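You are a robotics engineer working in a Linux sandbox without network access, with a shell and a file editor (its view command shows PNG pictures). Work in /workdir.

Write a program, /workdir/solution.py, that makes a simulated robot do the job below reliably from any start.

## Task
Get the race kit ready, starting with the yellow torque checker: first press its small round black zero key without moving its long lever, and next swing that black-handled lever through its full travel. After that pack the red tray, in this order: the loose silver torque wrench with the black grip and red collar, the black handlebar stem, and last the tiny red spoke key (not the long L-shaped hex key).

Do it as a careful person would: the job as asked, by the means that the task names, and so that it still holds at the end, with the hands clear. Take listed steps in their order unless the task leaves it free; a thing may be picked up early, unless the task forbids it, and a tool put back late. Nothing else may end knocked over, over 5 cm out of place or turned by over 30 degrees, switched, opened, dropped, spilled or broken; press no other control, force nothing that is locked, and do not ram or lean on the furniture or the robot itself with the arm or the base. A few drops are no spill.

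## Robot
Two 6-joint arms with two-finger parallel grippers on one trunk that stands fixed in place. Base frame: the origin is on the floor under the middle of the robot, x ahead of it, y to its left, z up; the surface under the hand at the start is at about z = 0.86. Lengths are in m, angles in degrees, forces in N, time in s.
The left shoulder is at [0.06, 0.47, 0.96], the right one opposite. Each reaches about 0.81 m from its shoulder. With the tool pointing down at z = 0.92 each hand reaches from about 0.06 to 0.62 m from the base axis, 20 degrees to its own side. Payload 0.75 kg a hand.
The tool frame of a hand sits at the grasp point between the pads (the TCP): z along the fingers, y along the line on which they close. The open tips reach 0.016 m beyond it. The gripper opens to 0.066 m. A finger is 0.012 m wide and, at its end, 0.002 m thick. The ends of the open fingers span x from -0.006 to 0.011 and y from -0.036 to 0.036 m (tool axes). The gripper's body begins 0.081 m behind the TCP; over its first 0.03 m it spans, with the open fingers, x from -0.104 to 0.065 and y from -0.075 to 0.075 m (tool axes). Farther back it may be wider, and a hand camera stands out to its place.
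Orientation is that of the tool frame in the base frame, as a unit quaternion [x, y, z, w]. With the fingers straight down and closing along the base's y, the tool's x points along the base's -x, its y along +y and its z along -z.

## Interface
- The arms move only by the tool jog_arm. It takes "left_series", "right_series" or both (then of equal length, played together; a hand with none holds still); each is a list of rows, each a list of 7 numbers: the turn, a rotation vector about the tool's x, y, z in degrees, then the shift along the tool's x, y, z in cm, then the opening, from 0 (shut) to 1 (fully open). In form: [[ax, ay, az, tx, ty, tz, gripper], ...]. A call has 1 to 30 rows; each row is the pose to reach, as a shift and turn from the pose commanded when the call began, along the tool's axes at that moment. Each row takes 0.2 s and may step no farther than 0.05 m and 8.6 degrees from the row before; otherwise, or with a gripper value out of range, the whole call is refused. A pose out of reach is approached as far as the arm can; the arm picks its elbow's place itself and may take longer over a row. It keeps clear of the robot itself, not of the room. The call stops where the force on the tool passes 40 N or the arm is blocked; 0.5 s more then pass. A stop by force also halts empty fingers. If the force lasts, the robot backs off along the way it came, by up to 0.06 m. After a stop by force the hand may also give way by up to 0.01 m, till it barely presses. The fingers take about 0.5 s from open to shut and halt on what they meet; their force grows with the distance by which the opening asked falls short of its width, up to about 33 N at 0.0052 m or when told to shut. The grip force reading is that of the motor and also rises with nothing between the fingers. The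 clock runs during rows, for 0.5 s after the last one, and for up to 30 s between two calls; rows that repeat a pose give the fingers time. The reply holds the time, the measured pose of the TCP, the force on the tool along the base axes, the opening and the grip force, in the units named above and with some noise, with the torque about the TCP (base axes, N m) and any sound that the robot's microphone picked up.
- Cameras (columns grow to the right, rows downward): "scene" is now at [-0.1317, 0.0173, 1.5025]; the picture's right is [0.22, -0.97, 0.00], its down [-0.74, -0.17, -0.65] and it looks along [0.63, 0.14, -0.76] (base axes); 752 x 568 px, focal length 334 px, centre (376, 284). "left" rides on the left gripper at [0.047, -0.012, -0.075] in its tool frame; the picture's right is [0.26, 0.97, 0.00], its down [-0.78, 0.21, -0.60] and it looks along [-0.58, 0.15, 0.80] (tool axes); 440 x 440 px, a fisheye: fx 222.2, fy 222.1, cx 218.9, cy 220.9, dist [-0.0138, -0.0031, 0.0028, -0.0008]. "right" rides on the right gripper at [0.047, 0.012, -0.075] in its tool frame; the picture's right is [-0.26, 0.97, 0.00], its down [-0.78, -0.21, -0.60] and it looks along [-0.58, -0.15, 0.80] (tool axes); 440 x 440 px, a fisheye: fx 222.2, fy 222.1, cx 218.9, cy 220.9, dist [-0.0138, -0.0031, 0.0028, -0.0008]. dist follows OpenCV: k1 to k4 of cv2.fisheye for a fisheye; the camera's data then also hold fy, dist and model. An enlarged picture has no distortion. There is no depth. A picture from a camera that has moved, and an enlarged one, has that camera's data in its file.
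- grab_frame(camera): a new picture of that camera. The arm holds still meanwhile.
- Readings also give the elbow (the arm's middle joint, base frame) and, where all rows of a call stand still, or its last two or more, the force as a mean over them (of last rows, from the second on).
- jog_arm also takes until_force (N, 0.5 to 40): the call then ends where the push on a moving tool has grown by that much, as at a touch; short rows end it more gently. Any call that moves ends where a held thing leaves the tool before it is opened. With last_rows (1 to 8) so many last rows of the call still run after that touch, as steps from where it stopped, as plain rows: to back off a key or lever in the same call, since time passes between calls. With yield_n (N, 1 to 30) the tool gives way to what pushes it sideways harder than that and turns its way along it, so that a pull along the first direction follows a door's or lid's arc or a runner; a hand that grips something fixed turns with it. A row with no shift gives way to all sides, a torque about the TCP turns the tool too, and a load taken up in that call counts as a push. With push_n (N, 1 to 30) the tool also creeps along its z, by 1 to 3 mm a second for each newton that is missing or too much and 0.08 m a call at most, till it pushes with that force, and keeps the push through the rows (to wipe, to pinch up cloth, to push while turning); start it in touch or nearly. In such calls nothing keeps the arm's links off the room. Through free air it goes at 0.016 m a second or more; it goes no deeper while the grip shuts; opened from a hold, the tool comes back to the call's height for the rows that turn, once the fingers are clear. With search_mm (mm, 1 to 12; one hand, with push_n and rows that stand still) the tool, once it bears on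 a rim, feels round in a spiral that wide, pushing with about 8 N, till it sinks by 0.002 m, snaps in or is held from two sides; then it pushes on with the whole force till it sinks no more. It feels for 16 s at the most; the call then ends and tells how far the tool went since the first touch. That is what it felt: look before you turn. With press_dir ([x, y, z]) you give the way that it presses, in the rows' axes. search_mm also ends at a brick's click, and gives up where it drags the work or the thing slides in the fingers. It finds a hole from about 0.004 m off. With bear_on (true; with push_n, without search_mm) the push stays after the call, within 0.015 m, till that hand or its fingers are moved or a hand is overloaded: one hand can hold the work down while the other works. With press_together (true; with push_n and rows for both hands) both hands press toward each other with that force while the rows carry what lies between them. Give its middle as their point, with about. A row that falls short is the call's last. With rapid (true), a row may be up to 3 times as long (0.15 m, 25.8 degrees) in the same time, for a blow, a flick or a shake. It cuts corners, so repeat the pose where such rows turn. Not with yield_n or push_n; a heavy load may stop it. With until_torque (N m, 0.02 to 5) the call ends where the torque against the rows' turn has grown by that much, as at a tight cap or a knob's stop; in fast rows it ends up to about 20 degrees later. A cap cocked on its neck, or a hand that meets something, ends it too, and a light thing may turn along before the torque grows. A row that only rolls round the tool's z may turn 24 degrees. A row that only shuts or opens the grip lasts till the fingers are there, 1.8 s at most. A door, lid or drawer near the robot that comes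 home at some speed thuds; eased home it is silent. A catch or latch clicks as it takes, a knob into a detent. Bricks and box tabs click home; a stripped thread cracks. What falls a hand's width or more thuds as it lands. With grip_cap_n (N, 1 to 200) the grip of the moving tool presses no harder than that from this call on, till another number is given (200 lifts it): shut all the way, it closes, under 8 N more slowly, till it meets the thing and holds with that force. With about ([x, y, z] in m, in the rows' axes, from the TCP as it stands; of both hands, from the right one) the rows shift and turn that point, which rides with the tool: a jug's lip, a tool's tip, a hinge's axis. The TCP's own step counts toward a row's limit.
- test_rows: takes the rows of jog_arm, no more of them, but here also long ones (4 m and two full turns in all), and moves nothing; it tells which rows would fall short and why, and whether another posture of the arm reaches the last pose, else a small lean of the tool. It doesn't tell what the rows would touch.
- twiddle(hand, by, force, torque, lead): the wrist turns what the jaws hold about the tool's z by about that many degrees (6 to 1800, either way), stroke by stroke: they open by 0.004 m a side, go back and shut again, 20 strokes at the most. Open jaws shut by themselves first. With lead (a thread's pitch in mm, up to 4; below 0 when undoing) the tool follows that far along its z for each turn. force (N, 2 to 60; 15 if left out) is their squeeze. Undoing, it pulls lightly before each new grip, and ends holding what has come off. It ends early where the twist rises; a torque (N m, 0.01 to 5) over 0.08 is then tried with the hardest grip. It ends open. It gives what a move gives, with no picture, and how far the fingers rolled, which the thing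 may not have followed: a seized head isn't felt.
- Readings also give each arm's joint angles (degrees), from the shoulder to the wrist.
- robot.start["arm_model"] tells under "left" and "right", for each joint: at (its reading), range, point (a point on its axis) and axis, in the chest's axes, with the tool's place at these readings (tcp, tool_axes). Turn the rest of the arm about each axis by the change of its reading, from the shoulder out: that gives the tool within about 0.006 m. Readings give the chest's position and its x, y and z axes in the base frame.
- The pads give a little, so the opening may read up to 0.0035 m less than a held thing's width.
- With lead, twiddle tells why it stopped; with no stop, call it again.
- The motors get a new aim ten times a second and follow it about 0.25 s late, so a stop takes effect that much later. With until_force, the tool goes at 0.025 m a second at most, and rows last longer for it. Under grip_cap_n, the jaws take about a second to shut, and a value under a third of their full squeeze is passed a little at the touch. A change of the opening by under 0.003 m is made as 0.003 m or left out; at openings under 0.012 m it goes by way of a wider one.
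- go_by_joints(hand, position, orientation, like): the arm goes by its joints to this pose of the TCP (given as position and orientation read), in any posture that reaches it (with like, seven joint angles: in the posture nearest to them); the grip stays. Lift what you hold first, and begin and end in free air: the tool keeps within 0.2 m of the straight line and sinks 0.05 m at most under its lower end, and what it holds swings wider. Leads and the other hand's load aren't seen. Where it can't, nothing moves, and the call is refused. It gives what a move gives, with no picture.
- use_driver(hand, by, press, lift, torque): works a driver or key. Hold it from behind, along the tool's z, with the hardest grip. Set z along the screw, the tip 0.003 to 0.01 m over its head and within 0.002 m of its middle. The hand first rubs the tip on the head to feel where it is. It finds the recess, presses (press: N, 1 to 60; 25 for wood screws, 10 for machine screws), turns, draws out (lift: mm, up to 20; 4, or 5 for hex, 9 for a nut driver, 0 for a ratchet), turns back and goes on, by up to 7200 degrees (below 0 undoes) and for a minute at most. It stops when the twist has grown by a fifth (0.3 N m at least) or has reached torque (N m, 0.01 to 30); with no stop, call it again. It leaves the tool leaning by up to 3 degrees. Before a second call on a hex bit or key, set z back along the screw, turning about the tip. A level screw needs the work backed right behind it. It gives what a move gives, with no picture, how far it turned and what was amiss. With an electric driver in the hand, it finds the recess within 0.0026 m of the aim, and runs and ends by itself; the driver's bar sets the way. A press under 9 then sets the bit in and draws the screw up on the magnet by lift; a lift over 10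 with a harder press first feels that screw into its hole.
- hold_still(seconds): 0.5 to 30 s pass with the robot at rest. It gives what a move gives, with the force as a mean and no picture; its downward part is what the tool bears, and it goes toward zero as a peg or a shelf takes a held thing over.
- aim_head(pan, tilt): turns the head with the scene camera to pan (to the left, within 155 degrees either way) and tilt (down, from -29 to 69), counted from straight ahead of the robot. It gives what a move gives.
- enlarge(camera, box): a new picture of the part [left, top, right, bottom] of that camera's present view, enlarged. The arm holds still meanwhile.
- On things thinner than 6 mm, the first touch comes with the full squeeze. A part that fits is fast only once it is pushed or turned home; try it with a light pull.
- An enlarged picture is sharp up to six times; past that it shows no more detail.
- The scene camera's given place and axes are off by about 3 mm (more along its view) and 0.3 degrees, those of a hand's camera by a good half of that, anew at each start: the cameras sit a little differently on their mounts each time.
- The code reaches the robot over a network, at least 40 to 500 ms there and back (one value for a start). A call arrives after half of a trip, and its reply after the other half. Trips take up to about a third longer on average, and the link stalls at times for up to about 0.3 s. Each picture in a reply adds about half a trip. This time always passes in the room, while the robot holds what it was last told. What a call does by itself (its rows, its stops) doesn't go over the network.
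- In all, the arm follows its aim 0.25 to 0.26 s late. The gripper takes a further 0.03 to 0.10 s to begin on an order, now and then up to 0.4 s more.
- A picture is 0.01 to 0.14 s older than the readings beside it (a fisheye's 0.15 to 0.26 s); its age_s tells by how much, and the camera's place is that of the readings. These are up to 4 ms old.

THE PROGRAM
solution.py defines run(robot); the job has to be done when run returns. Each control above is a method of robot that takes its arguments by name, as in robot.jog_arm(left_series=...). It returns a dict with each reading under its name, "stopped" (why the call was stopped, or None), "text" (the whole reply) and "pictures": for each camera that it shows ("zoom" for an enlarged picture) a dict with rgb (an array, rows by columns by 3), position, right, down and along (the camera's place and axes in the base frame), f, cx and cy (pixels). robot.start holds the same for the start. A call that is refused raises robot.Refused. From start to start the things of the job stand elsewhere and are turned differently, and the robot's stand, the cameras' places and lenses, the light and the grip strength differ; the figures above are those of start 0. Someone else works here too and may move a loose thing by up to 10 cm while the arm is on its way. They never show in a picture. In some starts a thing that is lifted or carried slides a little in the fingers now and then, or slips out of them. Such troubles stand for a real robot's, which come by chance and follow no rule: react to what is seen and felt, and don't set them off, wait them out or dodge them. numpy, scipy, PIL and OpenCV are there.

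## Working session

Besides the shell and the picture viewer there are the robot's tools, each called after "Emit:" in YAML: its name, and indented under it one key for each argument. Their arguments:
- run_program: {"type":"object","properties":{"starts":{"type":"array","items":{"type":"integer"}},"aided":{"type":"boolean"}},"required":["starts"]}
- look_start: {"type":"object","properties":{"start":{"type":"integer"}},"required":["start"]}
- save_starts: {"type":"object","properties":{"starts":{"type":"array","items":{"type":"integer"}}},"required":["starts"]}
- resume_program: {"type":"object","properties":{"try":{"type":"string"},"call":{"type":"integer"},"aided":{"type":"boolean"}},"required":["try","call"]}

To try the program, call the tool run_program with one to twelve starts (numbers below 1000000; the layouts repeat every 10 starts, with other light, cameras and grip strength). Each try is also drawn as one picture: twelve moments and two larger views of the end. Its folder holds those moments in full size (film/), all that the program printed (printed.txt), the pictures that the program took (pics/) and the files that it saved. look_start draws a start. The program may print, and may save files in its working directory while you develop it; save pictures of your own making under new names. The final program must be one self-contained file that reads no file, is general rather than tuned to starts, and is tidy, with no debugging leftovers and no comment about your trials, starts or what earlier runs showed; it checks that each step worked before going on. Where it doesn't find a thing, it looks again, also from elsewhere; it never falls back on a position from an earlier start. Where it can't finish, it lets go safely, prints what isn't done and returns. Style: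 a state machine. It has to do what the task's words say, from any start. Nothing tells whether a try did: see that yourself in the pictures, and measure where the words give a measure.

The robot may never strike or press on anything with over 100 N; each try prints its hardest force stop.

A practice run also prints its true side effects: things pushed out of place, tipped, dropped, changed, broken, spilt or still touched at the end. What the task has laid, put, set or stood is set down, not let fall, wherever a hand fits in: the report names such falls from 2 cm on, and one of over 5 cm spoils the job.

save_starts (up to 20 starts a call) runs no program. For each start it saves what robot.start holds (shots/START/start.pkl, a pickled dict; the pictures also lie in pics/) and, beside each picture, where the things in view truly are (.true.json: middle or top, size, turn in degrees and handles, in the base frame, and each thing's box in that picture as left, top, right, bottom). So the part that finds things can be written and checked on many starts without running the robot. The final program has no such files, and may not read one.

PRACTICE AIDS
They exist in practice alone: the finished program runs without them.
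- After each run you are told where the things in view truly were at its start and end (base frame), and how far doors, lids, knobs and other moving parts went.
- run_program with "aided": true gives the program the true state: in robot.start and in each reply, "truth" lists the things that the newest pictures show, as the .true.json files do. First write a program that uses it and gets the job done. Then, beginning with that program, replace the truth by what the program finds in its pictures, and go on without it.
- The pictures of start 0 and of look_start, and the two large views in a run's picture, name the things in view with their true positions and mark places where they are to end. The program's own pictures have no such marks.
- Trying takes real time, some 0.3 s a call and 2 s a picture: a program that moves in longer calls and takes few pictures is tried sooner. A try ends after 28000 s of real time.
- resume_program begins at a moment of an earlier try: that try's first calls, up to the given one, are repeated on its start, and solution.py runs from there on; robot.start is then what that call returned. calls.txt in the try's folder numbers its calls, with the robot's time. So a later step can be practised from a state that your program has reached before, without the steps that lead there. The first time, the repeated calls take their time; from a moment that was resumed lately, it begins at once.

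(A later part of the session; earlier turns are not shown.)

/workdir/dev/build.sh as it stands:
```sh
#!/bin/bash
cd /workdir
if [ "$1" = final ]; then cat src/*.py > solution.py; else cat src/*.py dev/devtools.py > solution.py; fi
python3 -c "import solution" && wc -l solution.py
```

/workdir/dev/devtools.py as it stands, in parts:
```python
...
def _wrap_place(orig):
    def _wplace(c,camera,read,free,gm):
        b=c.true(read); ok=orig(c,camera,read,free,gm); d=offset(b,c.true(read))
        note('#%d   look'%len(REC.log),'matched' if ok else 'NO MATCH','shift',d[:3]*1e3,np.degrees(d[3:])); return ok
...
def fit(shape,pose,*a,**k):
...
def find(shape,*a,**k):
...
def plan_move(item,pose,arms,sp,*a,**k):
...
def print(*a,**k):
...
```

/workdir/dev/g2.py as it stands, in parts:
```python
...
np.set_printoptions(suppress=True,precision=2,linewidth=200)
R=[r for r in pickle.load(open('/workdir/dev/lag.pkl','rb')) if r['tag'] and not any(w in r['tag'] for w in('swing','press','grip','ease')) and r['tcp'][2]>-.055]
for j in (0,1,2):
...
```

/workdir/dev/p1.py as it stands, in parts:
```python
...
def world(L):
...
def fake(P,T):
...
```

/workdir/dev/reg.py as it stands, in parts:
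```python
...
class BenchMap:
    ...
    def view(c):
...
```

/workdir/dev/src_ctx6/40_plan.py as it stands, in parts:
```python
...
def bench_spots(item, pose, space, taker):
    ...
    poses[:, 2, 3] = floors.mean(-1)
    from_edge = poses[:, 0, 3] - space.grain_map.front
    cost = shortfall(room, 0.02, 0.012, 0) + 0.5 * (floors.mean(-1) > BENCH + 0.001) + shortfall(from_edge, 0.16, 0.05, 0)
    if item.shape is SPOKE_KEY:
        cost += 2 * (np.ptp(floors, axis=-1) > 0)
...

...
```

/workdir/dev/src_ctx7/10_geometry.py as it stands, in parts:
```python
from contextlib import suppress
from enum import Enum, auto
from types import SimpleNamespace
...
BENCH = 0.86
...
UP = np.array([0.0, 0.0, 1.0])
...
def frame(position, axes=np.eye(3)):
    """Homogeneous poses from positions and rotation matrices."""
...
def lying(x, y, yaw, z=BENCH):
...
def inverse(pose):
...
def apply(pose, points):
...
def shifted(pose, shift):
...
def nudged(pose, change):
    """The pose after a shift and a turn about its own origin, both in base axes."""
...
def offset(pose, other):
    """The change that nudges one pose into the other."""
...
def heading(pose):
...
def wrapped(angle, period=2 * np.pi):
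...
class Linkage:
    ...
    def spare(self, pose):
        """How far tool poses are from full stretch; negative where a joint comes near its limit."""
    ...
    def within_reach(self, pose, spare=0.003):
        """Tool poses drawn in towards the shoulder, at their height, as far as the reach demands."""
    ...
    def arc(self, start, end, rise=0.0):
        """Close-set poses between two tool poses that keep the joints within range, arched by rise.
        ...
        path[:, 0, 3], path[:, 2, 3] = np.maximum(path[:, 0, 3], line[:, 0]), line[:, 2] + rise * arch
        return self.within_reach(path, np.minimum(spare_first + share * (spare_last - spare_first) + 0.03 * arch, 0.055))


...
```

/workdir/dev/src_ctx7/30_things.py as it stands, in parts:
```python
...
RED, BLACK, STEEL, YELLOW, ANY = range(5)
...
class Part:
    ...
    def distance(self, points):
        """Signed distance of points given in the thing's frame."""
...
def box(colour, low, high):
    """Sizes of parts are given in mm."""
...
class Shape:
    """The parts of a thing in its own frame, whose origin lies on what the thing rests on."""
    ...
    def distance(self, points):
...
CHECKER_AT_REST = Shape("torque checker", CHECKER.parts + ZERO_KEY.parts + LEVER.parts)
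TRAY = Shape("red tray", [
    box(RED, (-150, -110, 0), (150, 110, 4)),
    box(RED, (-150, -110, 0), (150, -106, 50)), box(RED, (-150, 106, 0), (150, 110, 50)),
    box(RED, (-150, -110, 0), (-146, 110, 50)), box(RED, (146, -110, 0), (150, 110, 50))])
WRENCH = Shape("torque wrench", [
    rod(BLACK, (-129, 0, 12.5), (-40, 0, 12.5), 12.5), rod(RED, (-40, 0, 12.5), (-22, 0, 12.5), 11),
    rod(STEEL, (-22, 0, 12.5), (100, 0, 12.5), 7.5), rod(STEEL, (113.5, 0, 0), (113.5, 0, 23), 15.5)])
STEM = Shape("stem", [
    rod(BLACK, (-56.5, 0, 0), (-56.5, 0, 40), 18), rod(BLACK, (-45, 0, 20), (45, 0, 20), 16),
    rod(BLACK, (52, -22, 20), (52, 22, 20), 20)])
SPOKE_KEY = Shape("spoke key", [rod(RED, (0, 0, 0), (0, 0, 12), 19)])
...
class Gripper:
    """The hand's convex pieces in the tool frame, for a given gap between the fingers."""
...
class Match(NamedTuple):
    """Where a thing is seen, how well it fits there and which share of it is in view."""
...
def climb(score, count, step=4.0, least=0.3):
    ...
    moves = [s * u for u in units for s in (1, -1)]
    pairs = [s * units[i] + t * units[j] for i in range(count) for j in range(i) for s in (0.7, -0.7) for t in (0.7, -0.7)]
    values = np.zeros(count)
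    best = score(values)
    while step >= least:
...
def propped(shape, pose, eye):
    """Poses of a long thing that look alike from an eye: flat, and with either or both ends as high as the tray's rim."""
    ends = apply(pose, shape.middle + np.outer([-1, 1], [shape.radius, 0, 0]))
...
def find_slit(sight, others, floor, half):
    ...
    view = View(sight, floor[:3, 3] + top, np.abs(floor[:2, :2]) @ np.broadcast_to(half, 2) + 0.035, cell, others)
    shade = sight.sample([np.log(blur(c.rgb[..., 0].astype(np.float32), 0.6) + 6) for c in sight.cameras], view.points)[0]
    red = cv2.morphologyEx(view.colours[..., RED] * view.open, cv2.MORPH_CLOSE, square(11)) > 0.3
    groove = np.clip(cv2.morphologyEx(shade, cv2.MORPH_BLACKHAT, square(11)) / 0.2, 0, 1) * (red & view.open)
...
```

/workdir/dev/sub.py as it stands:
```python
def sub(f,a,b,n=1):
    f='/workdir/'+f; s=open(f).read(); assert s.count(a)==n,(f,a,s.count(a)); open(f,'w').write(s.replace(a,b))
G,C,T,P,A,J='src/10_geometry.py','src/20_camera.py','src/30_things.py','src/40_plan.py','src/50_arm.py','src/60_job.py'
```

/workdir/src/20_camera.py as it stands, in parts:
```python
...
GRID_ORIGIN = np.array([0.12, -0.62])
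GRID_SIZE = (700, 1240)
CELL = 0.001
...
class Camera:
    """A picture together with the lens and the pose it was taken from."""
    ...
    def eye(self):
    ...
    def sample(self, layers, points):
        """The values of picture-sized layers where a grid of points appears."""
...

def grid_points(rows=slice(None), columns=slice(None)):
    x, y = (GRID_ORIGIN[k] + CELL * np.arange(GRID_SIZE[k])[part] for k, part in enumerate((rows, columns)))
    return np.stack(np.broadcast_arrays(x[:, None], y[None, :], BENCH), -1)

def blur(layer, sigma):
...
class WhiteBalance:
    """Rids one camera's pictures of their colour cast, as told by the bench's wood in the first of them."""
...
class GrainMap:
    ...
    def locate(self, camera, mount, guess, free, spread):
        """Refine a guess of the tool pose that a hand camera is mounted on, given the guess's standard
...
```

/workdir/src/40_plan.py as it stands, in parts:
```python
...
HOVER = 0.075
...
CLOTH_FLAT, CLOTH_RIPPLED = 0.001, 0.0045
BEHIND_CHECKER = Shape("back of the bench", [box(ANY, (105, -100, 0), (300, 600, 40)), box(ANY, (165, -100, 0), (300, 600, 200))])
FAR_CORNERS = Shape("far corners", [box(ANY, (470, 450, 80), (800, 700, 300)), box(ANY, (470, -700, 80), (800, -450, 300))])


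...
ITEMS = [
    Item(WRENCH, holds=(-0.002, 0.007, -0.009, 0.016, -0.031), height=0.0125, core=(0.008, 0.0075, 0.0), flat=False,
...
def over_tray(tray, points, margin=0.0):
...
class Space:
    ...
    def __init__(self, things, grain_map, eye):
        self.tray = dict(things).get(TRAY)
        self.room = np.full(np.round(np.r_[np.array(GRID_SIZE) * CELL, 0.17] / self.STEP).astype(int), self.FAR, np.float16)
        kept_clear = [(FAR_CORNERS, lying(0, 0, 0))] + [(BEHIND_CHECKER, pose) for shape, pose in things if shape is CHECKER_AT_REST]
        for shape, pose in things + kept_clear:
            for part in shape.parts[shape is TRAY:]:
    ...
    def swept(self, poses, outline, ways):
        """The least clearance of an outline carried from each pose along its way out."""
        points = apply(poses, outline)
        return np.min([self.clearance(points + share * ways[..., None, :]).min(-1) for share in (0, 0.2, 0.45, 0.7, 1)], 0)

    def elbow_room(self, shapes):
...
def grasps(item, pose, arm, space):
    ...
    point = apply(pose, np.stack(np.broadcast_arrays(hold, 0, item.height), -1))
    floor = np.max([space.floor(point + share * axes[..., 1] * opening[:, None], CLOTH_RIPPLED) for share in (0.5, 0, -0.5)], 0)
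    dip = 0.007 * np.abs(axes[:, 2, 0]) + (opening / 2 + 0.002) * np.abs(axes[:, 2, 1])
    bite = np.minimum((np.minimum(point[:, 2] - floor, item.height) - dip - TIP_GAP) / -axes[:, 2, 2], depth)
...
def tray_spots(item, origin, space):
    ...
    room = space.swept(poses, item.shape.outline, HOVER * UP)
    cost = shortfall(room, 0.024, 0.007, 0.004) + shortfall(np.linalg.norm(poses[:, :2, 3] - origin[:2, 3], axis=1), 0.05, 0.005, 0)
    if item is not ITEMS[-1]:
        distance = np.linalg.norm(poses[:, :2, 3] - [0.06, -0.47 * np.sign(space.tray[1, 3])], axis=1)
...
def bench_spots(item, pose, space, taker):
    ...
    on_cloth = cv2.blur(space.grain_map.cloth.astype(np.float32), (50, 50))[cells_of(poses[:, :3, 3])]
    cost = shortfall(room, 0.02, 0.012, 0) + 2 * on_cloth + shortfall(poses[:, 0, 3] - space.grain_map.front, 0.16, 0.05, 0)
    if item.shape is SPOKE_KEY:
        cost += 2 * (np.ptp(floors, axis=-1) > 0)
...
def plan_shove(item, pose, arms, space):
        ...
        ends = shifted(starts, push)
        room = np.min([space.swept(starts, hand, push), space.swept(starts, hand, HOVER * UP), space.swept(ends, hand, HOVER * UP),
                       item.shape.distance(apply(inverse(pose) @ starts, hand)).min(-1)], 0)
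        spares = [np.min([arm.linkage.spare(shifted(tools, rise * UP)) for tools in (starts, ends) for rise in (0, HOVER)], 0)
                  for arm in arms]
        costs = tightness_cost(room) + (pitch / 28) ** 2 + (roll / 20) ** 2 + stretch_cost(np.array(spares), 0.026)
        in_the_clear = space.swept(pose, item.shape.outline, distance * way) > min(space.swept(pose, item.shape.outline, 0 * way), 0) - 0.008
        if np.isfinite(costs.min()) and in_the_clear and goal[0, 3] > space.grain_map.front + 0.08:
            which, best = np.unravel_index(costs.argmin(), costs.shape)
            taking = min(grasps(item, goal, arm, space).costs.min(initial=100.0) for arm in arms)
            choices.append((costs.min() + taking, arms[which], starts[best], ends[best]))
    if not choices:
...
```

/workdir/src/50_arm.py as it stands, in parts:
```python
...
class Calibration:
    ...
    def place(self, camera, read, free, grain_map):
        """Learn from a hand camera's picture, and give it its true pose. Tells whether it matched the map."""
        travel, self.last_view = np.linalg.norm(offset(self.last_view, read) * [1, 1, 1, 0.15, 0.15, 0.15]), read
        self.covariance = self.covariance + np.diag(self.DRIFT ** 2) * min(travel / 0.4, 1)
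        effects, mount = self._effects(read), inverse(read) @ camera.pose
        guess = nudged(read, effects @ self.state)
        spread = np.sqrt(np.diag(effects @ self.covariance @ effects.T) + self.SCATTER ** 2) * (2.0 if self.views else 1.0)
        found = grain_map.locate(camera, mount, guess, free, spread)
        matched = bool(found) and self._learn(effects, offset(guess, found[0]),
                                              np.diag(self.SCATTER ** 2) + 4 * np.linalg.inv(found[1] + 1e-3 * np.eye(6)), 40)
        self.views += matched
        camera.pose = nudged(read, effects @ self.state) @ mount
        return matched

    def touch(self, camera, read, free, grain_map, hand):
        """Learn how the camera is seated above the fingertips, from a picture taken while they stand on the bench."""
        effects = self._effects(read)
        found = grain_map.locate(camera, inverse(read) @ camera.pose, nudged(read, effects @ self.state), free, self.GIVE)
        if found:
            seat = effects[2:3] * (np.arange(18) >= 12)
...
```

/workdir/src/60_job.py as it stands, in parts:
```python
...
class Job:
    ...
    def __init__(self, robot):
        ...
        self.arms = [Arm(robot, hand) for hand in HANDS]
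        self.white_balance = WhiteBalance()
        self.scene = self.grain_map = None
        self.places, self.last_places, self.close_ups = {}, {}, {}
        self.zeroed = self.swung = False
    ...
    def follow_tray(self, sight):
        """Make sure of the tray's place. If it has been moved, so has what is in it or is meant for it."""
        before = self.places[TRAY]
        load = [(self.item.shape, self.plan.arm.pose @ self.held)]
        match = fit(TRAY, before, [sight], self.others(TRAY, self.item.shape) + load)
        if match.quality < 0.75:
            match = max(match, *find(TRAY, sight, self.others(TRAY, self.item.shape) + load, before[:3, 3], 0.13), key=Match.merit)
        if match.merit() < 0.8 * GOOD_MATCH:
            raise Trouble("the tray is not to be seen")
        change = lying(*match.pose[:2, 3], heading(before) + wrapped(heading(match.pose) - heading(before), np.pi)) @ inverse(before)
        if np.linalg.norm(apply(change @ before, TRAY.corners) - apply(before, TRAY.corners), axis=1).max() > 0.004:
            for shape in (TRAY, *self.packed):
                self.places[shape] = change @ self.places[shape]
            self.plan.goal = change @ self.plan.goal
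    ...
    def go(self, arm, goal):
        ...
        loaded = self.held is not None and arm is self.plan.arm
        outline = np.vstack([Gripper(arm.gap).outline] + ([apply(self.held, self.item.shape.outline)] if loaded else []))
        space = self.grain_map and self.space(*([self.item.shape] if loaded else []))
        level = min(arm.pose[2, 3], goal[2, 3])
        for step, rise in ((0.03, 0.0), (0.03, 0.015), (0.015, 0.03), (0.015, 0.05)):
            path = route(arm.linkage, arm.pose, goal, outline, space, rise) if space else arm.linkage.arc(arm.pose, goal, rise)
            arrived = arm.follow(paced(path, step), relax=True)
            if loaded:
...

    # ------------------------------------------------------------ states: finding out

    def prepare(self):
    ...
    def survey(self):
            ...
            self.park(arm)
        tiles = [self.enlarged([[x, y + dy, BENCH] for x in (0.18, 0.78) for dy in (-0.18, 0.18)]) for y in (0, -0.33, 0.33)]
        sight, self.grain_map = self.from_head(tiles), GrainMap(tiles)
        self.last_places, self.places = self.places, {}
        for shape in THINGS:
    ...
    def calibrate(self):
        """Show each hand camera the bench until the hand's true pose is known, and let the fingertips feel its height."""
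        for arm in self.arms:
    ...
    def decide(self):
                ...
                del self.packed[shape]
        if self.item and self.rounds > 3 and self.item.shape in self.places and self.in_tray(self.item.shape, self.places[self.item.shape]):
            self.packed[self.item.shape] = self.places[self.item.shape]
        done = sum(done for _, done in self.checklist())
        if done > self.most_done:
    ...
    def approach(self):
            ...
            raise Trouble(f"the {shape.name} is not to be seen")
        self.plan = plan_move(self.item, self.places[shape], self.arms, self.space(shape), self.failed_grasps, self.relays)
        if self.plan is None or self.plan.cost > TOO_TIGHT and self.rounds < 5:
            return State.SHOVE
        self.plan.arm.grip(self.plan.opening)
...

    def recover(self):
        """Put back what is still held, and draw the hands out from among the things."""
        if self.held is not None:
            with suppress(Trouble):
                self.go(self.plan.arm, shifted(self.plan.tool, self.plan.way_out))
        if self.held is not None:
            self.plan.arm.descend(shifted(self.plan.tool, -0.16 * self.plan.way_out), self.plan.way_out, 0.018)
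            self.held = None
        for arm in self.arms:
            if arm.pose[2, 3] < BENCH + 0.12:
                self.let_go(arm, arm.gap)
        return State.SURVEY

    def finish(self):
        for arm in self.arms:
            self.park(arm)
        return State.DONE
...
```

```bash
cd /workdir/dev && cat > /tmp/e.py <<'EOF'
import sys; sys.path.insert(0,'/workdir/dev')
from sub import *
sub(G,'''from contextlib import suppress
''','''"""Get the race kit ready: zero and exercise the torque checker, then pack wrench, stem and spoke key.

The head camera finds the things by fitting their shapes to its pictures. The hand cameras match the
grain of the bench against the head camera's view, which corrects the arms' readings. Each move is
planned against the shapes found, and the state machine in Job checks it before it goes on.
Lengths are in m and angles in radians, unless noted; poses are 4 x 4 matrices in the base frame.
"""
from contextlib import suppress
''')
sub(G,'''        return self.within_reach(path, np.minimum(spare_first + share * (spare_last - spare_first) + 0.03 * arch, 0.055))
''','''        spare = spare_first + share * (spare_last - spare_first) + 0.03 * arch
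        return self.within_reach(path, np.minimum(spare, 0.055))
''')
sub(C,'''def grid_points(rows=slice(None), columns=slice(None)):
    x, y = (GRID_ORIGIN[k] + CELL * np.arange(GRID_SIZE[k])[part] for k, part in enumerate((rows, columns)))
''','''def grid_points():
    x, y = (origin + CELL * np.arange(size) for origin, size in zip(GRID_ORIGIN, GRID_SIZE))
''')
sub(T,'''    pairs = [s * units[i] + t * units[j] for i in range(count) for j in range(i) for s in (0.7, -0.7) for t in (0.7, -0.7)]
''','''    pairs = [s * units[i] + t * units[j]
             for i in range(count) for j in range(i) for s in (0.7, -0.7) for t in (0.7, -0.7)]
''')
sub(T,'''    """Poses of a long thing that look alike from an eye: flat, and with either or both ends as high as the tray's rim."""''',
'''    """Poses of a long thing that look alike from an eye: flat, and with either or both ends on the tray's rim."""''')
sub(T,'''    shade = sight.sample([np.log(blur(c.rgb[..., 0].astype(np.float32), 0.6) + 6) for c in sight.cameras], view.points)[0]
''','''    reds = [np.log(blur(camera.rgb[..., 0].astype(np.float32), 0.6) + 6) for camera in sight.cameras]
    shade = sight.sample(reds, view.points)[0]
''')
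sub(P,'''BEHIND_CHECKER = Shape("back of the bench", [box(ANY, (105, -100, 0), (300, 600, 40)), box(ANY, (165, -100, 0), (300, 600, 200))])
FAR_CORNERS = Shape("far corners", [box(ANY, (470, 450, 80), (800, 700, 300)), box(ANY, (470, -700, 80), (800, -450, 300))])
''','''
# Room that the hands keep out of, since the workshop's other gear stands there.
BEHIND_CHECKER = Shape("back of the bench", [
    box(ANY, (105, -100, 0), (300, 600, 40)), box(ANY, (165, -100, 0), (300, 600, 200))])
FAR_CORNERS = Shape("far corners", [
    box(ANY, (470, 450, 80), (800, 700, 300)), box(ANY, (470, -700, 80), (800, -450, 300))])
''')
sub(P,'''        self.room = np.full(np.round(np.r_[np.array(GRID_SIZE) * CELL, 0.17] / self.STEP).astype(int), self.FAR, np.float16)
        kept_clear = [(FAR_CORNERS, lying(0, 0, 0))] + [(BEHIND_CHECKER, pose) for shape, pose in things if shape is CHECKER_AT_REST]
''','''        size = np.round(np.r_[np.array(GRID_SIZE) * CELL, 0.17] / self.STEP).astype(int)
        self.room = np.full(size, self.FAR, np.float16)
        kept_clear = [(FAR_CORNERS, lying(0, 0, 0))]
        kept_clear += [(BEHIND_CHECKER, pose) for shape, pose in things if shape is CHECKER_AT_REST]
''')
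sub(P,'''        points = apply(poses, outline)
        return np.min([self.clearance(points + share * ways[..., None, :]).min(-1) for share in (0, 0.2, 0.45, 0.7, 1)], 0)
''','''        points, ways = apply(poses, outline), ways[..., None, :]
        return np.min([self.clearance(points + share * ways).min(-1) for share in (0, 0.2, 0.45, 0.7, 1)], 0)
''')
sub(P,'''    floor = np.max([space.floor(point + share * axes[..., 1] * opening[:, None], CLOTH_RIPPLED) for share in (0.5, 0, -0.5)], 0)
''','''    across = axes[..., 1] * opening[:, None]
    floor = np.max([space.floor(point + share * across, CLOTH_RIPPLED) for share in (0.5, 0, -0.5)], 0)
''')
sub(P,'''    cost = shortfall(room, 0.024, 0.007, 0.004) + shortfall(np.linalg.norm(poses[:, :2, 3] - origin[:2, 3], axis=1), 0.05, 0.005, 0)
''','''    from_origin = np.linalg.norm(poses[:, :2, 3] - origin[:2, 3], axis=1)
    cost = shortfall(room, 0.024, 0.007, 0.004) + shortfall(from_origin, 0.05, 0.005, 0)
''')
sub(P,'''    cost = shortfall(room, 0.02, 0.012, 0) + 2 * on_cloth + shortfall(poses[:, 0, 3] - space.grain_map.front, 0.16, 0.05, 0)
''','''    from_edge = poses[:, 0, 3] - space.grain_map.front
    cost = shortfall(room, 0.02, 0.012, 0) + 2 * on_cloth + shortfall(from_edge, 0.16, 0.05, 0)
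''')
sub(P,'''        room = np.min([space.swept(starts, hand, push), space.swept(starts, hand, HOVER * UP), space.swept(ends, hand, HOVER * UP),
                       item.shape.distance(apply(inverse(pose) @ starts, hand)).min(-1)], 0)
        spares = [np.min([arm.linkage.spare(shifted(tools, rise * UP)) for tools in (starts, ends) for rise in (0, HOVER)], 0)
                  for arm in arms]
        costs = tightness_cost(room) + (pitch / 28) ** 2 + (roll / 20) ** 2 + stretch_cost(np.array(spares), 0.026)
        in_the_clear = space.swept(pose, item.shape.outline, distance * way) > min(space.swept(pose, item.shape.outline, 0 * way), 0) - 0.008
        if np.isfinite(costs.min()) and in_the_clear and goal[0, 3] > space.grain_map.front + 0.08:
''','''        room = np.min([space.swept(starts, hand, push), space.swept(starts, hand, HOVER * UP),
                       space.swept(ends, hand, HOVER * UP),
                       item.shape.distance(apply(inverse(pose) @ starts, hand)).min(-1)], 0)
        visited = np.array([shifted(tools, rise * UP) for tools in (starts, ends) for rise in (0, HOVER)])
        spares = np.array([arm.linkage.spare(visited).min(0) for arm in arms])
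        costs = tightness_cost(room) + (pitch / 28) ** 2 + (roll / 20) ** 2 + stretch_cost(spares, 0.026)
        at_rest, on_the_way = (space.swept(pose, item.shape.outline, length * way) for length in (0, distance))
        unhindered = on_the_way > min(at_rest, 0) - 0.008
        if np.isfinite(costs.min()) and unhindered and goal[0, 3] > space.grain_map.front + 0.08:
''')
sub(A,'''        spread = np.sqrt(np.diag(effects @ self.covariance @ effects.T) + self.SCATTER ** 2) * (2.0 if self.views else 1.0)
        found = grain_map.locate(camera, mount, guess, free, spread)
        matched = bool(found) and self._learn(effects, offset(guess, found[0]),
                                              np.diag(self.SCATTER ** 2) + 4 * np.linalg.inv(found[1] + 1e-3 * np.eye(6)), 40)
        self.views += matched
        camera.pose = nudged(read, effects @ self.state) @ mount
        return matched
''','''        spread = np.sqrt(np.diag(effects @ self.covariance @ effects.T) + self.SCATTER ** 2)
        found = grain_map.locate(camera, mount, guess, free, spread * (2.0 if self.views else 1.0))
        if found:
            noise = np.diag(self.SCATTER ** 2) + 4 * np.linalg.inv(found[1] + 1e-3 * np.eye(6))
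            self.views += self._learn(effects, offset(guess, found[0]), noise, 40)
        camera.pose = nudged(read, effects @ self.state) @ mount
''')
sub(A,'''        """Learn from a hand camera's picture, and give it its true pose. Tells whether it matched the map."""''',
'''        """Learn from a hand camera's picture if it matches the map, and give it its true pose."""''')
sub(A,'''        effects = self._effects(read)
        found = grain_map.locate(camera, inverse(read) @ camera.pose, nudged(read, effects @ self.state), free, self.GIVE)
''','''        effects, mount = self._effects(read), inverse(read) @ camera.pose
        found = grain_map.locate(camera, mount, nudged(read, effects @ self.state), free, self.GIVE)
''')
sub('dev/devtools.py','''b=c.true(read); ok=orig(c,camera,read,free,gm); d=offset(b,c.true(read))''','''b=c.true(read); v=c.views; orig(c,camera,read,free,gm); ok=c.views>v; d=offset(b,c.true(read))''')
sub(J,'''        before = self.places[TRAY]
        load = [(self.item.shape, self.plan.arm.pose @ self.held)]
        match = fit(TRAY, before, [sight], self.others(TRAY, self.item.shape) + load)
        if match.quality < 0.75:
            match = max(match, *find(TRAY, sight, self.others(TRAY, self.item.shape) + load, before[:3, 3], 0.13), key=Match.merit)
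''','''        before = self.places[TRAY]
        others = self.others(TRAY, self.item.shape) + [(self.item.shape, self.plan.arm.pose @ self.held)]
        match = fit(TRAY, before, [sight], others)
        if match.quality < 0.75:
            match = max(match, *find(TRAY, sight, others, before[:3, 3], 0.13), key=Match.merit)
''')
sub(J,'''        change = lying(*match.pose[:2, 3], heading(before) + wrapped(heading(match.pose) - heading(before), np.pi)) @ inverse(before)
        if np.linalg.norm(apply(change @ before, TRAY.corners) - apply(before, TRAY.corners), axis=1).max() > 0.004:
            for shape in (TRAY, *self.packed):
''','''        after = lying(*match.pose[:2, 3], heading(before) + wrapped(heading(match.pose) - heading(before), np.pi))
        if np.linalg.norm(apply(after, TRAY.corners) - apply(before, TRAY.corners), axis=1).max() > 0.004:
            change = after @ inverse(before)
            for shape in (TRAY, *self.packed):
''')
sub(J,'''        outline = np.vstack([Gripper(arm.gap).outline] + ([apply(self.held, self.item.shape.outline)] if loaded else []))
        space = self.grain_map and self.space(*([self.item.shape] if loaded else []))
''','''        load = [self.item.shape] if loaded else []
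        outline = np.vstack([Gripper(arm.gap).outline] + [apply(self.held, shape.outline) for shape in load])
        space = self.space(*load)
''')
sub(J,'''            path = route(arm.linkage, arm.pose, goal, outline, space, rise) if space else arm.linkage.arc(arm.pose, goal, rise)
''','''            path = route(arm.linkage, arm.pose, goal, outline, space, rise)
''')
sub(J,'''        tiles = [self.enlarged([[x, y + dy, BENCH] for x in (0.18, 0.78) for dy in (-0.18, 0.18)]) for y in (0, -0.33, 0.33)]
''','''        tiles = [self.enlarged([[x, y + dy, BENCH] for x in (0.18, 0.78) for dy in (-0.18, 0.18)])
                 for y in (0, -0.33, 0.33)]
''')
sub(J,'''        """Show each hand camera the bench until the hand's true pose is known, and let the fingertips feel its height."""''',
'''        """Show each hand camera the bench until the hand's true pose is known, and feel the bench's height."""''')
sub(J,'''        if self.item and self.rounds > 3 and self.item.shape in self.places and self.in_tray(self.item.shape, self.places[self.item.shape]):
            self.packed[self.item.shape] = self.places[self.item.shape]
''','''        shape = self.item and self.item.shape
        if self.rounds > 3 and shape in self.places and self.in_tray(shape, self.places[shape]):
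            self.packed[shape] = self.places[shape]
''')
sub(J,'''        self.plan = plan_move(self.item, self.places[shape], self.arms, self.space(shape), self.failed_grasps, self.relays)
''','''        self.plan = plan_move(
            self.item, self.places[shape], self.arms, self.space(shape), self.failed_grasps, self.relays)
''')
sub(J,'''    def recover(self):
        """Put back what is still held, and draw the hands out from among the things."""
        if self.held is not None:
            with suppress(Trouble):
                self.go(self.plan.arm, shifted(self.plan.tool, self.plan.way_out))
        if self.held is not None:
            self.plan.arm.descend(shifted(self.plan.tool, -0.16 * self.plan.way_out), self.plan.way_out, 0.018)
            self.held = None
        for arm in self.arms:
            if arm.pose[2, 3] < BENCH + 0.12:
                self.let_go(arm, arm.gap)
        return State.SURVEY

    def finish(self):
        for arm in self.arms:
''','''    def recover(self):
        self.free_hands()
        return State.SURVEY

    def finish(self):
        self.free_hands()
        for arm in self.arms:
''')
sub(J,'''    # ------------------------------------------------------------ states: finding out
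''','''    def free_hands(self):
        """Put back what is still held, and draw the hands out from among the things."""
        if self.held is not None:
            with suppress(Trouble):
                self.go(self.plan.arm, shifted(self.plan.tool, self.plan.way_out))
        if self.held is not None:
            self.plan.arm.descend(shifted(self.plan.tool, -0.16 * self.plan.way_out), self.plan.way_out, 0.018)
            self.held = None
        for arm in self.arms:
            if arm.pose[2, 3] < BENCH + 0.12:
                self.let_go(arm, arm.gap)

    # ------------------------------------------------------------ states: finding out
''')
EOF
python3 /tmp/e.py && ./build.sh && cd .. && awk 'length>120 {print FILENAME":"FNR": "$0}' src/*.py; grep -n "grid_points(" src/*.py dev/p1.py; python3 -c "import pyflakes" 2>&1 | tail -1; cat dev/resumehook.py
```

```text
1993 solution.py
src/20_camera.py:42:def grid_points():
src/20_camera.py:127:        self.points = grid_points()
dev/p1.py:11:    g=R(); g.points=grid_points(); c=np.array(T['microfibre cloth']['centre']); pv=P[CHECKER_AT_REST][:3,3]
ModuleNotFoundError: No module named 'pyflakes'


# dev only: resumes with the checker done and whatever lies in the tray counted as packed
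def _wrap_decide(orig):
    def _wdecide(j):
        if not j.zeroed:
            j.zeroed=j.swung=True
            if WRENCH in j.places and j.in_tray(WRENCH,j.places[WRENCH]): j.packed[WRENCH]=j.places[WRENCH]
        return orig(j)
    return _wdecide
Job.decide=_wrap_decide(Job.decide)
```

```bash
cd /workdir/dev && python3 - <<'EOF'
from sub import *
sub(J,'''        self.white_balance = WhiteBalance()
        self.scene = self.grain_map = None
''','''        self.scene, self.white_balance = Camera(robot.start["pictures"]["scene"]), WhiteBalance()
        self.grain_map = None
''')
EOF
./build.sh; cat > mc.py <<'EOF'
from p1 import *
import copy
arms,P0,T0=world(4)
def layout(seed):
    r=np.random.default_rng(seed); sh=np.array([(0,0),(0,0),(0,0),(.05,0),(.05,-.05),(0,-.05),(0,.05),(.05,.05)][r.integers(8)]+(0,))
    P={s:shifted(p,sh) for s,p in P0.items()}; T=copy.deepcopy(T0); T['microfibre cloth']['centre']=np.add(T['microfibre cloth']['centre'],sh); pv=P[CHECKER_AT_REST][:3,3]
    for s,d in((TRAY,.05),(WRENCH,.1),(STEM,.08),(SPOKE_KEY,.11)):
        for _ in range(25):
            p=lying(*(P[s][:2,3]+r.uniform(-d,d,2)),r.choice([0,np.pi/2])+r.normal()*.05 if s is TRAY else r.uniform(-np.pi,np.pi)); pts=apply(p,s.outline)
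            if pts[:,0].min()<pv[0]-.33 or pts[:,0].max()>pv[0]+.11 or pts[:,1].min()<pv[1]-.345: continue
            if s is TRAY and pts[:,1].min()<pv[1]+.078: continue
            if s is not TRAY and over_tray(P[TRAY],pts,-.01).any(): continue
            if s is SPOKE_KEY and p[0,3]>pv[0]-.05 and p[1,3]<pv[1]: continue
            if min(min(o.distance(apply(inverse(q),pts)).min(),s.distance(apply(inverse(p),apply(q,o.outline))).min()) for o,q in P.items() if o is not s)>.012: P[s]=p; break
    return P,T,sh
if __name__=='__main__':
  for seed in range(int(sys.argv[1]),int(sys.argv[2])):
    P,T,sh=layout(seed); s='%d %s tray%.0f'%(seed,(sh[:2]*100).astype(int),np.degrees(heading(P[TRAY]))); flag=0
    for item in ITEMS:
        for k in range(3):
            g,eye=fake(P,T); oth=[(a,p) for a,p in P.items() if a is not item.shape]; sp=Space(oth,g,eye); P[item.shape]=settled(item.shape,P[item.shape],oth,g)
            pl=plan_move(item,P[item.shape],arms,sp,[],k); at='@(%.0f,%.0f,%.0f)'%(*P[item.shape][:2,3]*1e3,np.degrees(heading(P[item.shape])))
            if pl is None or pl.cost>35:
                flag=1; s+=' %s %s %s'%(item.shape.name[-4:],'NONE' if pl is None else '%.0f'%pl.cost,at)
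                try: a,b,c=plan_shove(item,P[item.shape],arms,sp); P[item.shape]=shifted(P[item.shape],(c-b)[:3,3]*(1-.022/np.linalg.norm((c-b)[:3,3]))); s+=' shove'; continue
                except Trouble:
                    s+=' NOSHOVE'
                    if pl is None: break
            s+=' %s:%s%s%.0f'%(item.shape.name[-4:],pl.arm.hand[0],'R' if pl.relay else 'T',pl.cost)+(at if pl.cost>22 else ''); flag|=pl.cost>22 or k==2
            P[item.shape]=pl.goal
            if not pl.relay: break
    print(('!! ' if flag else '   ')+s,flush=True)
EOF
(timeout 570 python3 mc.py 0 40 > /tmp/a.txt & timeout 570 python3 mc.py 100 140 > /tmp/b.txt; wait); cat /tmp/a.txt /tmp/b.txt | wc -l; grep -h '!!' /tmp/a.txt /tmp/b.txt
```

```text
1993 solution.py
74
!! 12 [ 5 -5] tray2 ench:rR10 ench:lT7 stem NONE @(585,9,0) NOSHOVE  key:rR6  key:lT3
!! 16 [ 5 -5] tray2 ench:rR11 ench:lT8 stem:lT30@(616,29,175)  key:rR6  key:lT0
!! 17 [ 0 -5] tray-4 ench:rR9 ench:lT8 stem NONE @(535,9,0) NOSHOVE  key:lT4
!! 22 [0 5] tray5 ench:rR7 ench:lT4 stem:lT26@(571,188,-90)  key:lT0
!! 24 [5 0] tray-6 ench:rR10 ench:lT7 stem NONE @(585,59,0) NOSHOVE  key:lT1
!! 25 [ 5 -5] tray0 ench:rR11 ench:lT8 stem NONE @(585,9,0) NOSHOVE  key:rR7  key:lT3
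!! 31 [ 5 -5] tray1 ench:rR11 ench:lT9 stem 51 @(585,9,0) NOSHOVE stem:lT51@(585,9,0)  key:lT3
!! 102 [5 0] tray-3 ench:rR9 ench:lT5 stem:lT27@(621,126,-127)  key:rR5  key:lT0
!! 104 [ 0 -5] tray-1 ench:rR11 ench:lT7 stem NONE @(535,9,0) NOSHOVE  key:lT3
!! 106 [ 5 -5] tray-0 ench:rR12 ench:lT6 stem NONE @(664,41,89) shove stem NONE @(664,1,89) NOSHOVE  key:lT4
!! 109 [ 5 -5] tray-5 ench:rR9 ench:lT7 stem NONE @(664,-67,95) NOSHOVE  key:rR4  key:lT0
!! 111 [5 0] tray-3 ench:rR9 ench:lT5 stem:lT24@(657,134,-98)  key:rR5  key:lT0
!! 112 [0 0] tray1 ench:rR8 ench:lT4 stem:lT29@(612,106,-87)  key:lT5
!! 115 [ 0 -5] tray-2 ench:rR10 ench:lT7 stem 47 @(535,9,0) NOSHOVE stem:lT47@(535,9,0)  key:rT3
!! 122 [0 5] tray-0 ench:rR7 ench:lT4 stem NONE @(535,109,0) NOSHOVE  key:lT3
!! 129 [ 5 -5] tray-2 ench:rR10 ench:lT6 stem 37 @(585,9,0) NOSHOVE stem:lT37@(585,9,0)  key:rR4  key:lT0
!! 130 [ 0 -5] tray-3 ench:rR9 ench:lT7 stem 52 @(535,9,0) NOSHOVE stem:lT52@(535,9,0)  key:rR5  key:lT0
!! 136 [5 5] tray5 ench:rR8 ench:lT5 stem 37 @(585,109,0) NOSHOVE stem:lT37@(585,109,0)  key:lT1
```

Emit:
run_program:
  starts: [118,112,116]

```text
start 118: the program ran to its end; ended at 419 s after 286 calls; force stops 1, the hardest at 40 N; side effects: none; picture: runs/022_start118/film.png
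truly, at the start (base frame, m): torque checker zero key middle [0.53, -0.128, 0.925], slid to -0.0 (shut 0.0, open 0.004); torque checker lever middle [0.585, -0.218, 0.945], turned to 0.0 degrees (shut 0.0, open 30.0); torque wrench middle [0.342, -0.248, 0.876], turned 100.0 degrees; race tray top [0.382, 0.146, 0.864], turned 92.0 degrees; stem middle [0.595, 0.059, 0.88], turned 120.0 degrees; spoke key middle [0.532, -0.229, 0.866], turned -40.0 degrees; microfibre cloth middle [0.358, -0.093, 0.861], its own corners [[0.285, -0.014, 0.861], [0.281, -0.161, 0.864], [0.428, -0.169, 0.861], [0.432, -0.022, 0.863]], 100% lying open; brake pad middle [0.6, 0.41, 0.862], turned -90.0 degrees; red race tray middle [0.382, 0.146, 0.885], turned 92.0 degrees
truly, at the end (base frame, m): torque checker zero key middle [0.53, -0.128, 0.925], slid to -0.0 (shut 0.0, open 0.004); torque checker lever middle [0.585, -0.218, 0.945], turned to -0.0 degrees (shut 0.0, open 30.0); torque wrench middle [0.36, 0.145, 0.88], turned 89.0 degrees; race tray top [0.383, 0.151, 0.864], turned 92.0 degrees; stem middle [0.429, 0.201, 0.885], turned -104.0 degrees; spoke key middle [0.418, 0.088, 0.871], turned 91.0 degrees
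truly, parts that move: torque checker zero key slides from 0 (shut) to 4 (open) mm: -0 at the start, -0 to 4 on the way, -0 at the end; torque checker lever turns from 0 (shut) to 30 (open) degrees: 0 at the start, 0 to 30 on the way, -0 at the end; chains drawer slides from 0 (shut) to 470 (open) mm: 0 at the start, 0 to 0 on the way, 0 at the end; spokes drawer slides from 0 (shut) to 470 (open) mm: 0 at the start, 0 to 0 on the way, 0 at the end; bar ends drawer slides from 0 (shut) to 470 (open) mm: 0 at the start, 0 to 0 on the way, 0 at the end; scale tare key slides from 0 (shut) to 4 (open) mm: -0 at the start, -0 to -0 on the way, -0 at the end; cassettes drawer slides from 0 (shut) to 470 (open) mm: 0 at the start, 0 to 0 on the way, 0 at the end; chainrings drawer slides from 0 (shut) to 470 (open) mm: 0 at the start, 0 to 0 on the way, 0 at the end
grasp: the spoke key is not where it was
The race kit is ready.

start 112: the program ran to its end; ended at 558 s after 343 calls; force stops 0; side effects: none; picture: runs/022_start112/film.png
truly, at the start (base frame, m): torque checker zero key middle [0.53, -0.078, 0.925], slid to -0.0 (shut 0.0, open 0.004); torque checker lever middle [0.585, -0.168, 0.945], turned to 0.0 degrees (shut 0.0, open 30.0); torque wrench middle [0.332, -0.183, 0.876], turned -83.0 degrees; race tray top [0.41, 0.2, 0.864], turned 0.0 degrees; stem middle [0.585, 0.059, 0.88], turned 0.0 degrees; spoke key middle [0.518, -0.169, 0.866], turned -57.0 degrees; microfibre cloth middle [0.358, -0.043, 0.861], its own corners [[0.285, 0.036, 0.861], [0.281, -0.111, 0.863], [0.428, -0.119, 0.861], [0.432, 0.028, 0.863]], 100% lying open; red race tray middle [0.41, 0.2, 0.885], turned 0.0 degrees; brake pad middle [0.6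, 0.46, 0.862], turned -90.0 degrees; hex key middle [0.621, 0.315, 0.869], turned -80.0 degrees
truly, at the end (base frame, m): torque checker zero key middle [0.53, -0.078, 0.925], slid to -0.0 (shut 0.0, open 0.004); torque checker lever middle [0.585, -0.168, 0.945], turned to 0.1 degrees (shut 0.0, open 30.0); torque wrench middle [0.414, 0.252, 0.88], turned -3.0 degrees; race tray top [0.412, 0.201, 0.864], turned 0.0 degrees; stem middle [0.459, 0.183, 0.885], turned -14.0 degrees; spoke key middle [0.334, 0.186, 0.871], turned -30.0 degrees; red race tray middle [0.412, 0.201, 0.885], turned 0.0 degrees
truly, parts that move: torque checker zero key slides from 0 (shut) to 4 (open) mm: -0 at the start, -0 to 4 on the way, -0 at the end; torque checker lever turns from 0 (shut) to 30 (open) degrees: 0 at the start, 0 to 30 on the way, 0.1 at the end; clamped wheel turns from 0 (shut) to 360 (open) degrees: 0 at the start, 0 to 0 on the way, 0 at the end; chains drawer slides from 0 (shut) to 470 (open) mm: 0 at the start, 0 to 0 on the way, 0 at the end; spokes drawer slides from 0 (shut) to 470 (open) mm: 0 at the start, 0 to 0 on the way, 0 at the end; bar ends drawer slides from 0 (shut) to 470 (open) mm: 0 at the start, 0 to 0 on the way, 0 at the end; cassettes drawer slides from 0 (shut) to 470 (open) mm: 0 at the start, 0 to 0 on the way, 0 at the end; thickness gauge plunger slides from 0 (shut) to 45 (open) mm: -0 at the start, -0 to -0 on the way, -0 at the end
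The race kit is ready.

start 116: the program ran to its end; ended at 466 s after 308 calls; force stops 0; side effects: none; picture: runs/022_start116/film.png
truly, at the start (base frame, m): torque checker zero key middle [0.48, -0.078, 0.925], slid to -0.0 (shut 0.0, open 0.004); torque checker lever middle [0.535, -0.168, 0.945], turned to 0.0 degrees (shut 0.0, open 30.0); torque wrench middle [0.375, -0.178, 0.875], turned -173.0 degrees; race tray top [0.36, 0.2, 0.864], turned 0.0 degrees; stem middle [0.535, 0.059, 0.88], turned 0.0 degrees; spoke key middle [0.397, 0.005, 0.867], turned -125.0 degrees; microfibre cloth middle [0.308, -0.043, 0.861], its own corners [[0.235, 0.036, 0.861], [0.231, -0.111, 0.863], [0.378, -0.119, 0.861], [0.382, 0.028, 0.863]], 100% lying open; brake pad middle [0.55, 0.46, 0.862], turned -90.0 degrees; red race tray middle [0.36, 0.2, 0.885], turned 0.0 degrees; hex key middle [0.571, 0.315, 0.869], turned -80.0 degrees; brake pad middle [0.6, 0.51, 0.862], turned -60.0 degrees
truly, at the end (base frame, m): torque checker zero key middle [0.48, -0.078, 0.925], slid to -0.0 (shut 0.0, open 0.004); torque checker lever middle [0.535, -0.168, 0.945], turned to 0.1 degrees (shut 0.0, open 30.0); torque wrench middle [0.365, 0.248, 0.88], turned 177.0 degrees; race tray top [0.362, 0.202, 0.864], turned 0.0 degrees; stem middle [0.409, 0.184, 0.885], turned 0.0 degrees; spoke key middle [0.301, 0.186, 0.871], turned -117.0 degrees; red race tray middle [0.362, 0.202, 0.885], turned 0.0 degrees; brake pad middle [0.55, 0.46, 0.862], turned -90.0 degrees; clamped wheel middle [0.5, -0.76, 1.27], turned to 0.0 degrees (shut 0.0, open 360.0); hex key middle [0.571, 0.315, 0.869], turned -80.0 degrees
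truly, parts that move: torque checker zero key slides from 0 (shut) to 4 (open) mm: -0 at the start, -0 to 4 on the way, -0 at the end; torque checker lever turns from 0 (shut) to 30 (open) degrees: 0 at the start, 0 to 30 on the way, 0.1 at the end; clamped wheel turns from 0 (shut) to 360 (open) degrees: 0 at the start, 0 to 0 on the way, 0 at the end; chains drawer slides from 0 (shut) to 470 (open) mm: 0 at the start, 0 to 0 on the way, 0 at the end; spokes drawer slides from 0 (shut) to 470 (open) mm: 0 at the start, 0 to 0 on the way, 0 at the end; scale tare key slides from 0 (shut) to 4 (open) mm: -0 at the start, -0 to -0 on the way, -0 at the end; bar ends drawer slides from 0 (shut) to 470 (open) mm: 0 at the start, 0 to 0 on the way, 0 at the end; cassettes drawer slides from 0 (shut) to 470 (open) mm: 0 at the start, 0 to 0 on the way, 0 at the end
grasp: the fingers do not get round the stem
The race kit is ready.
```

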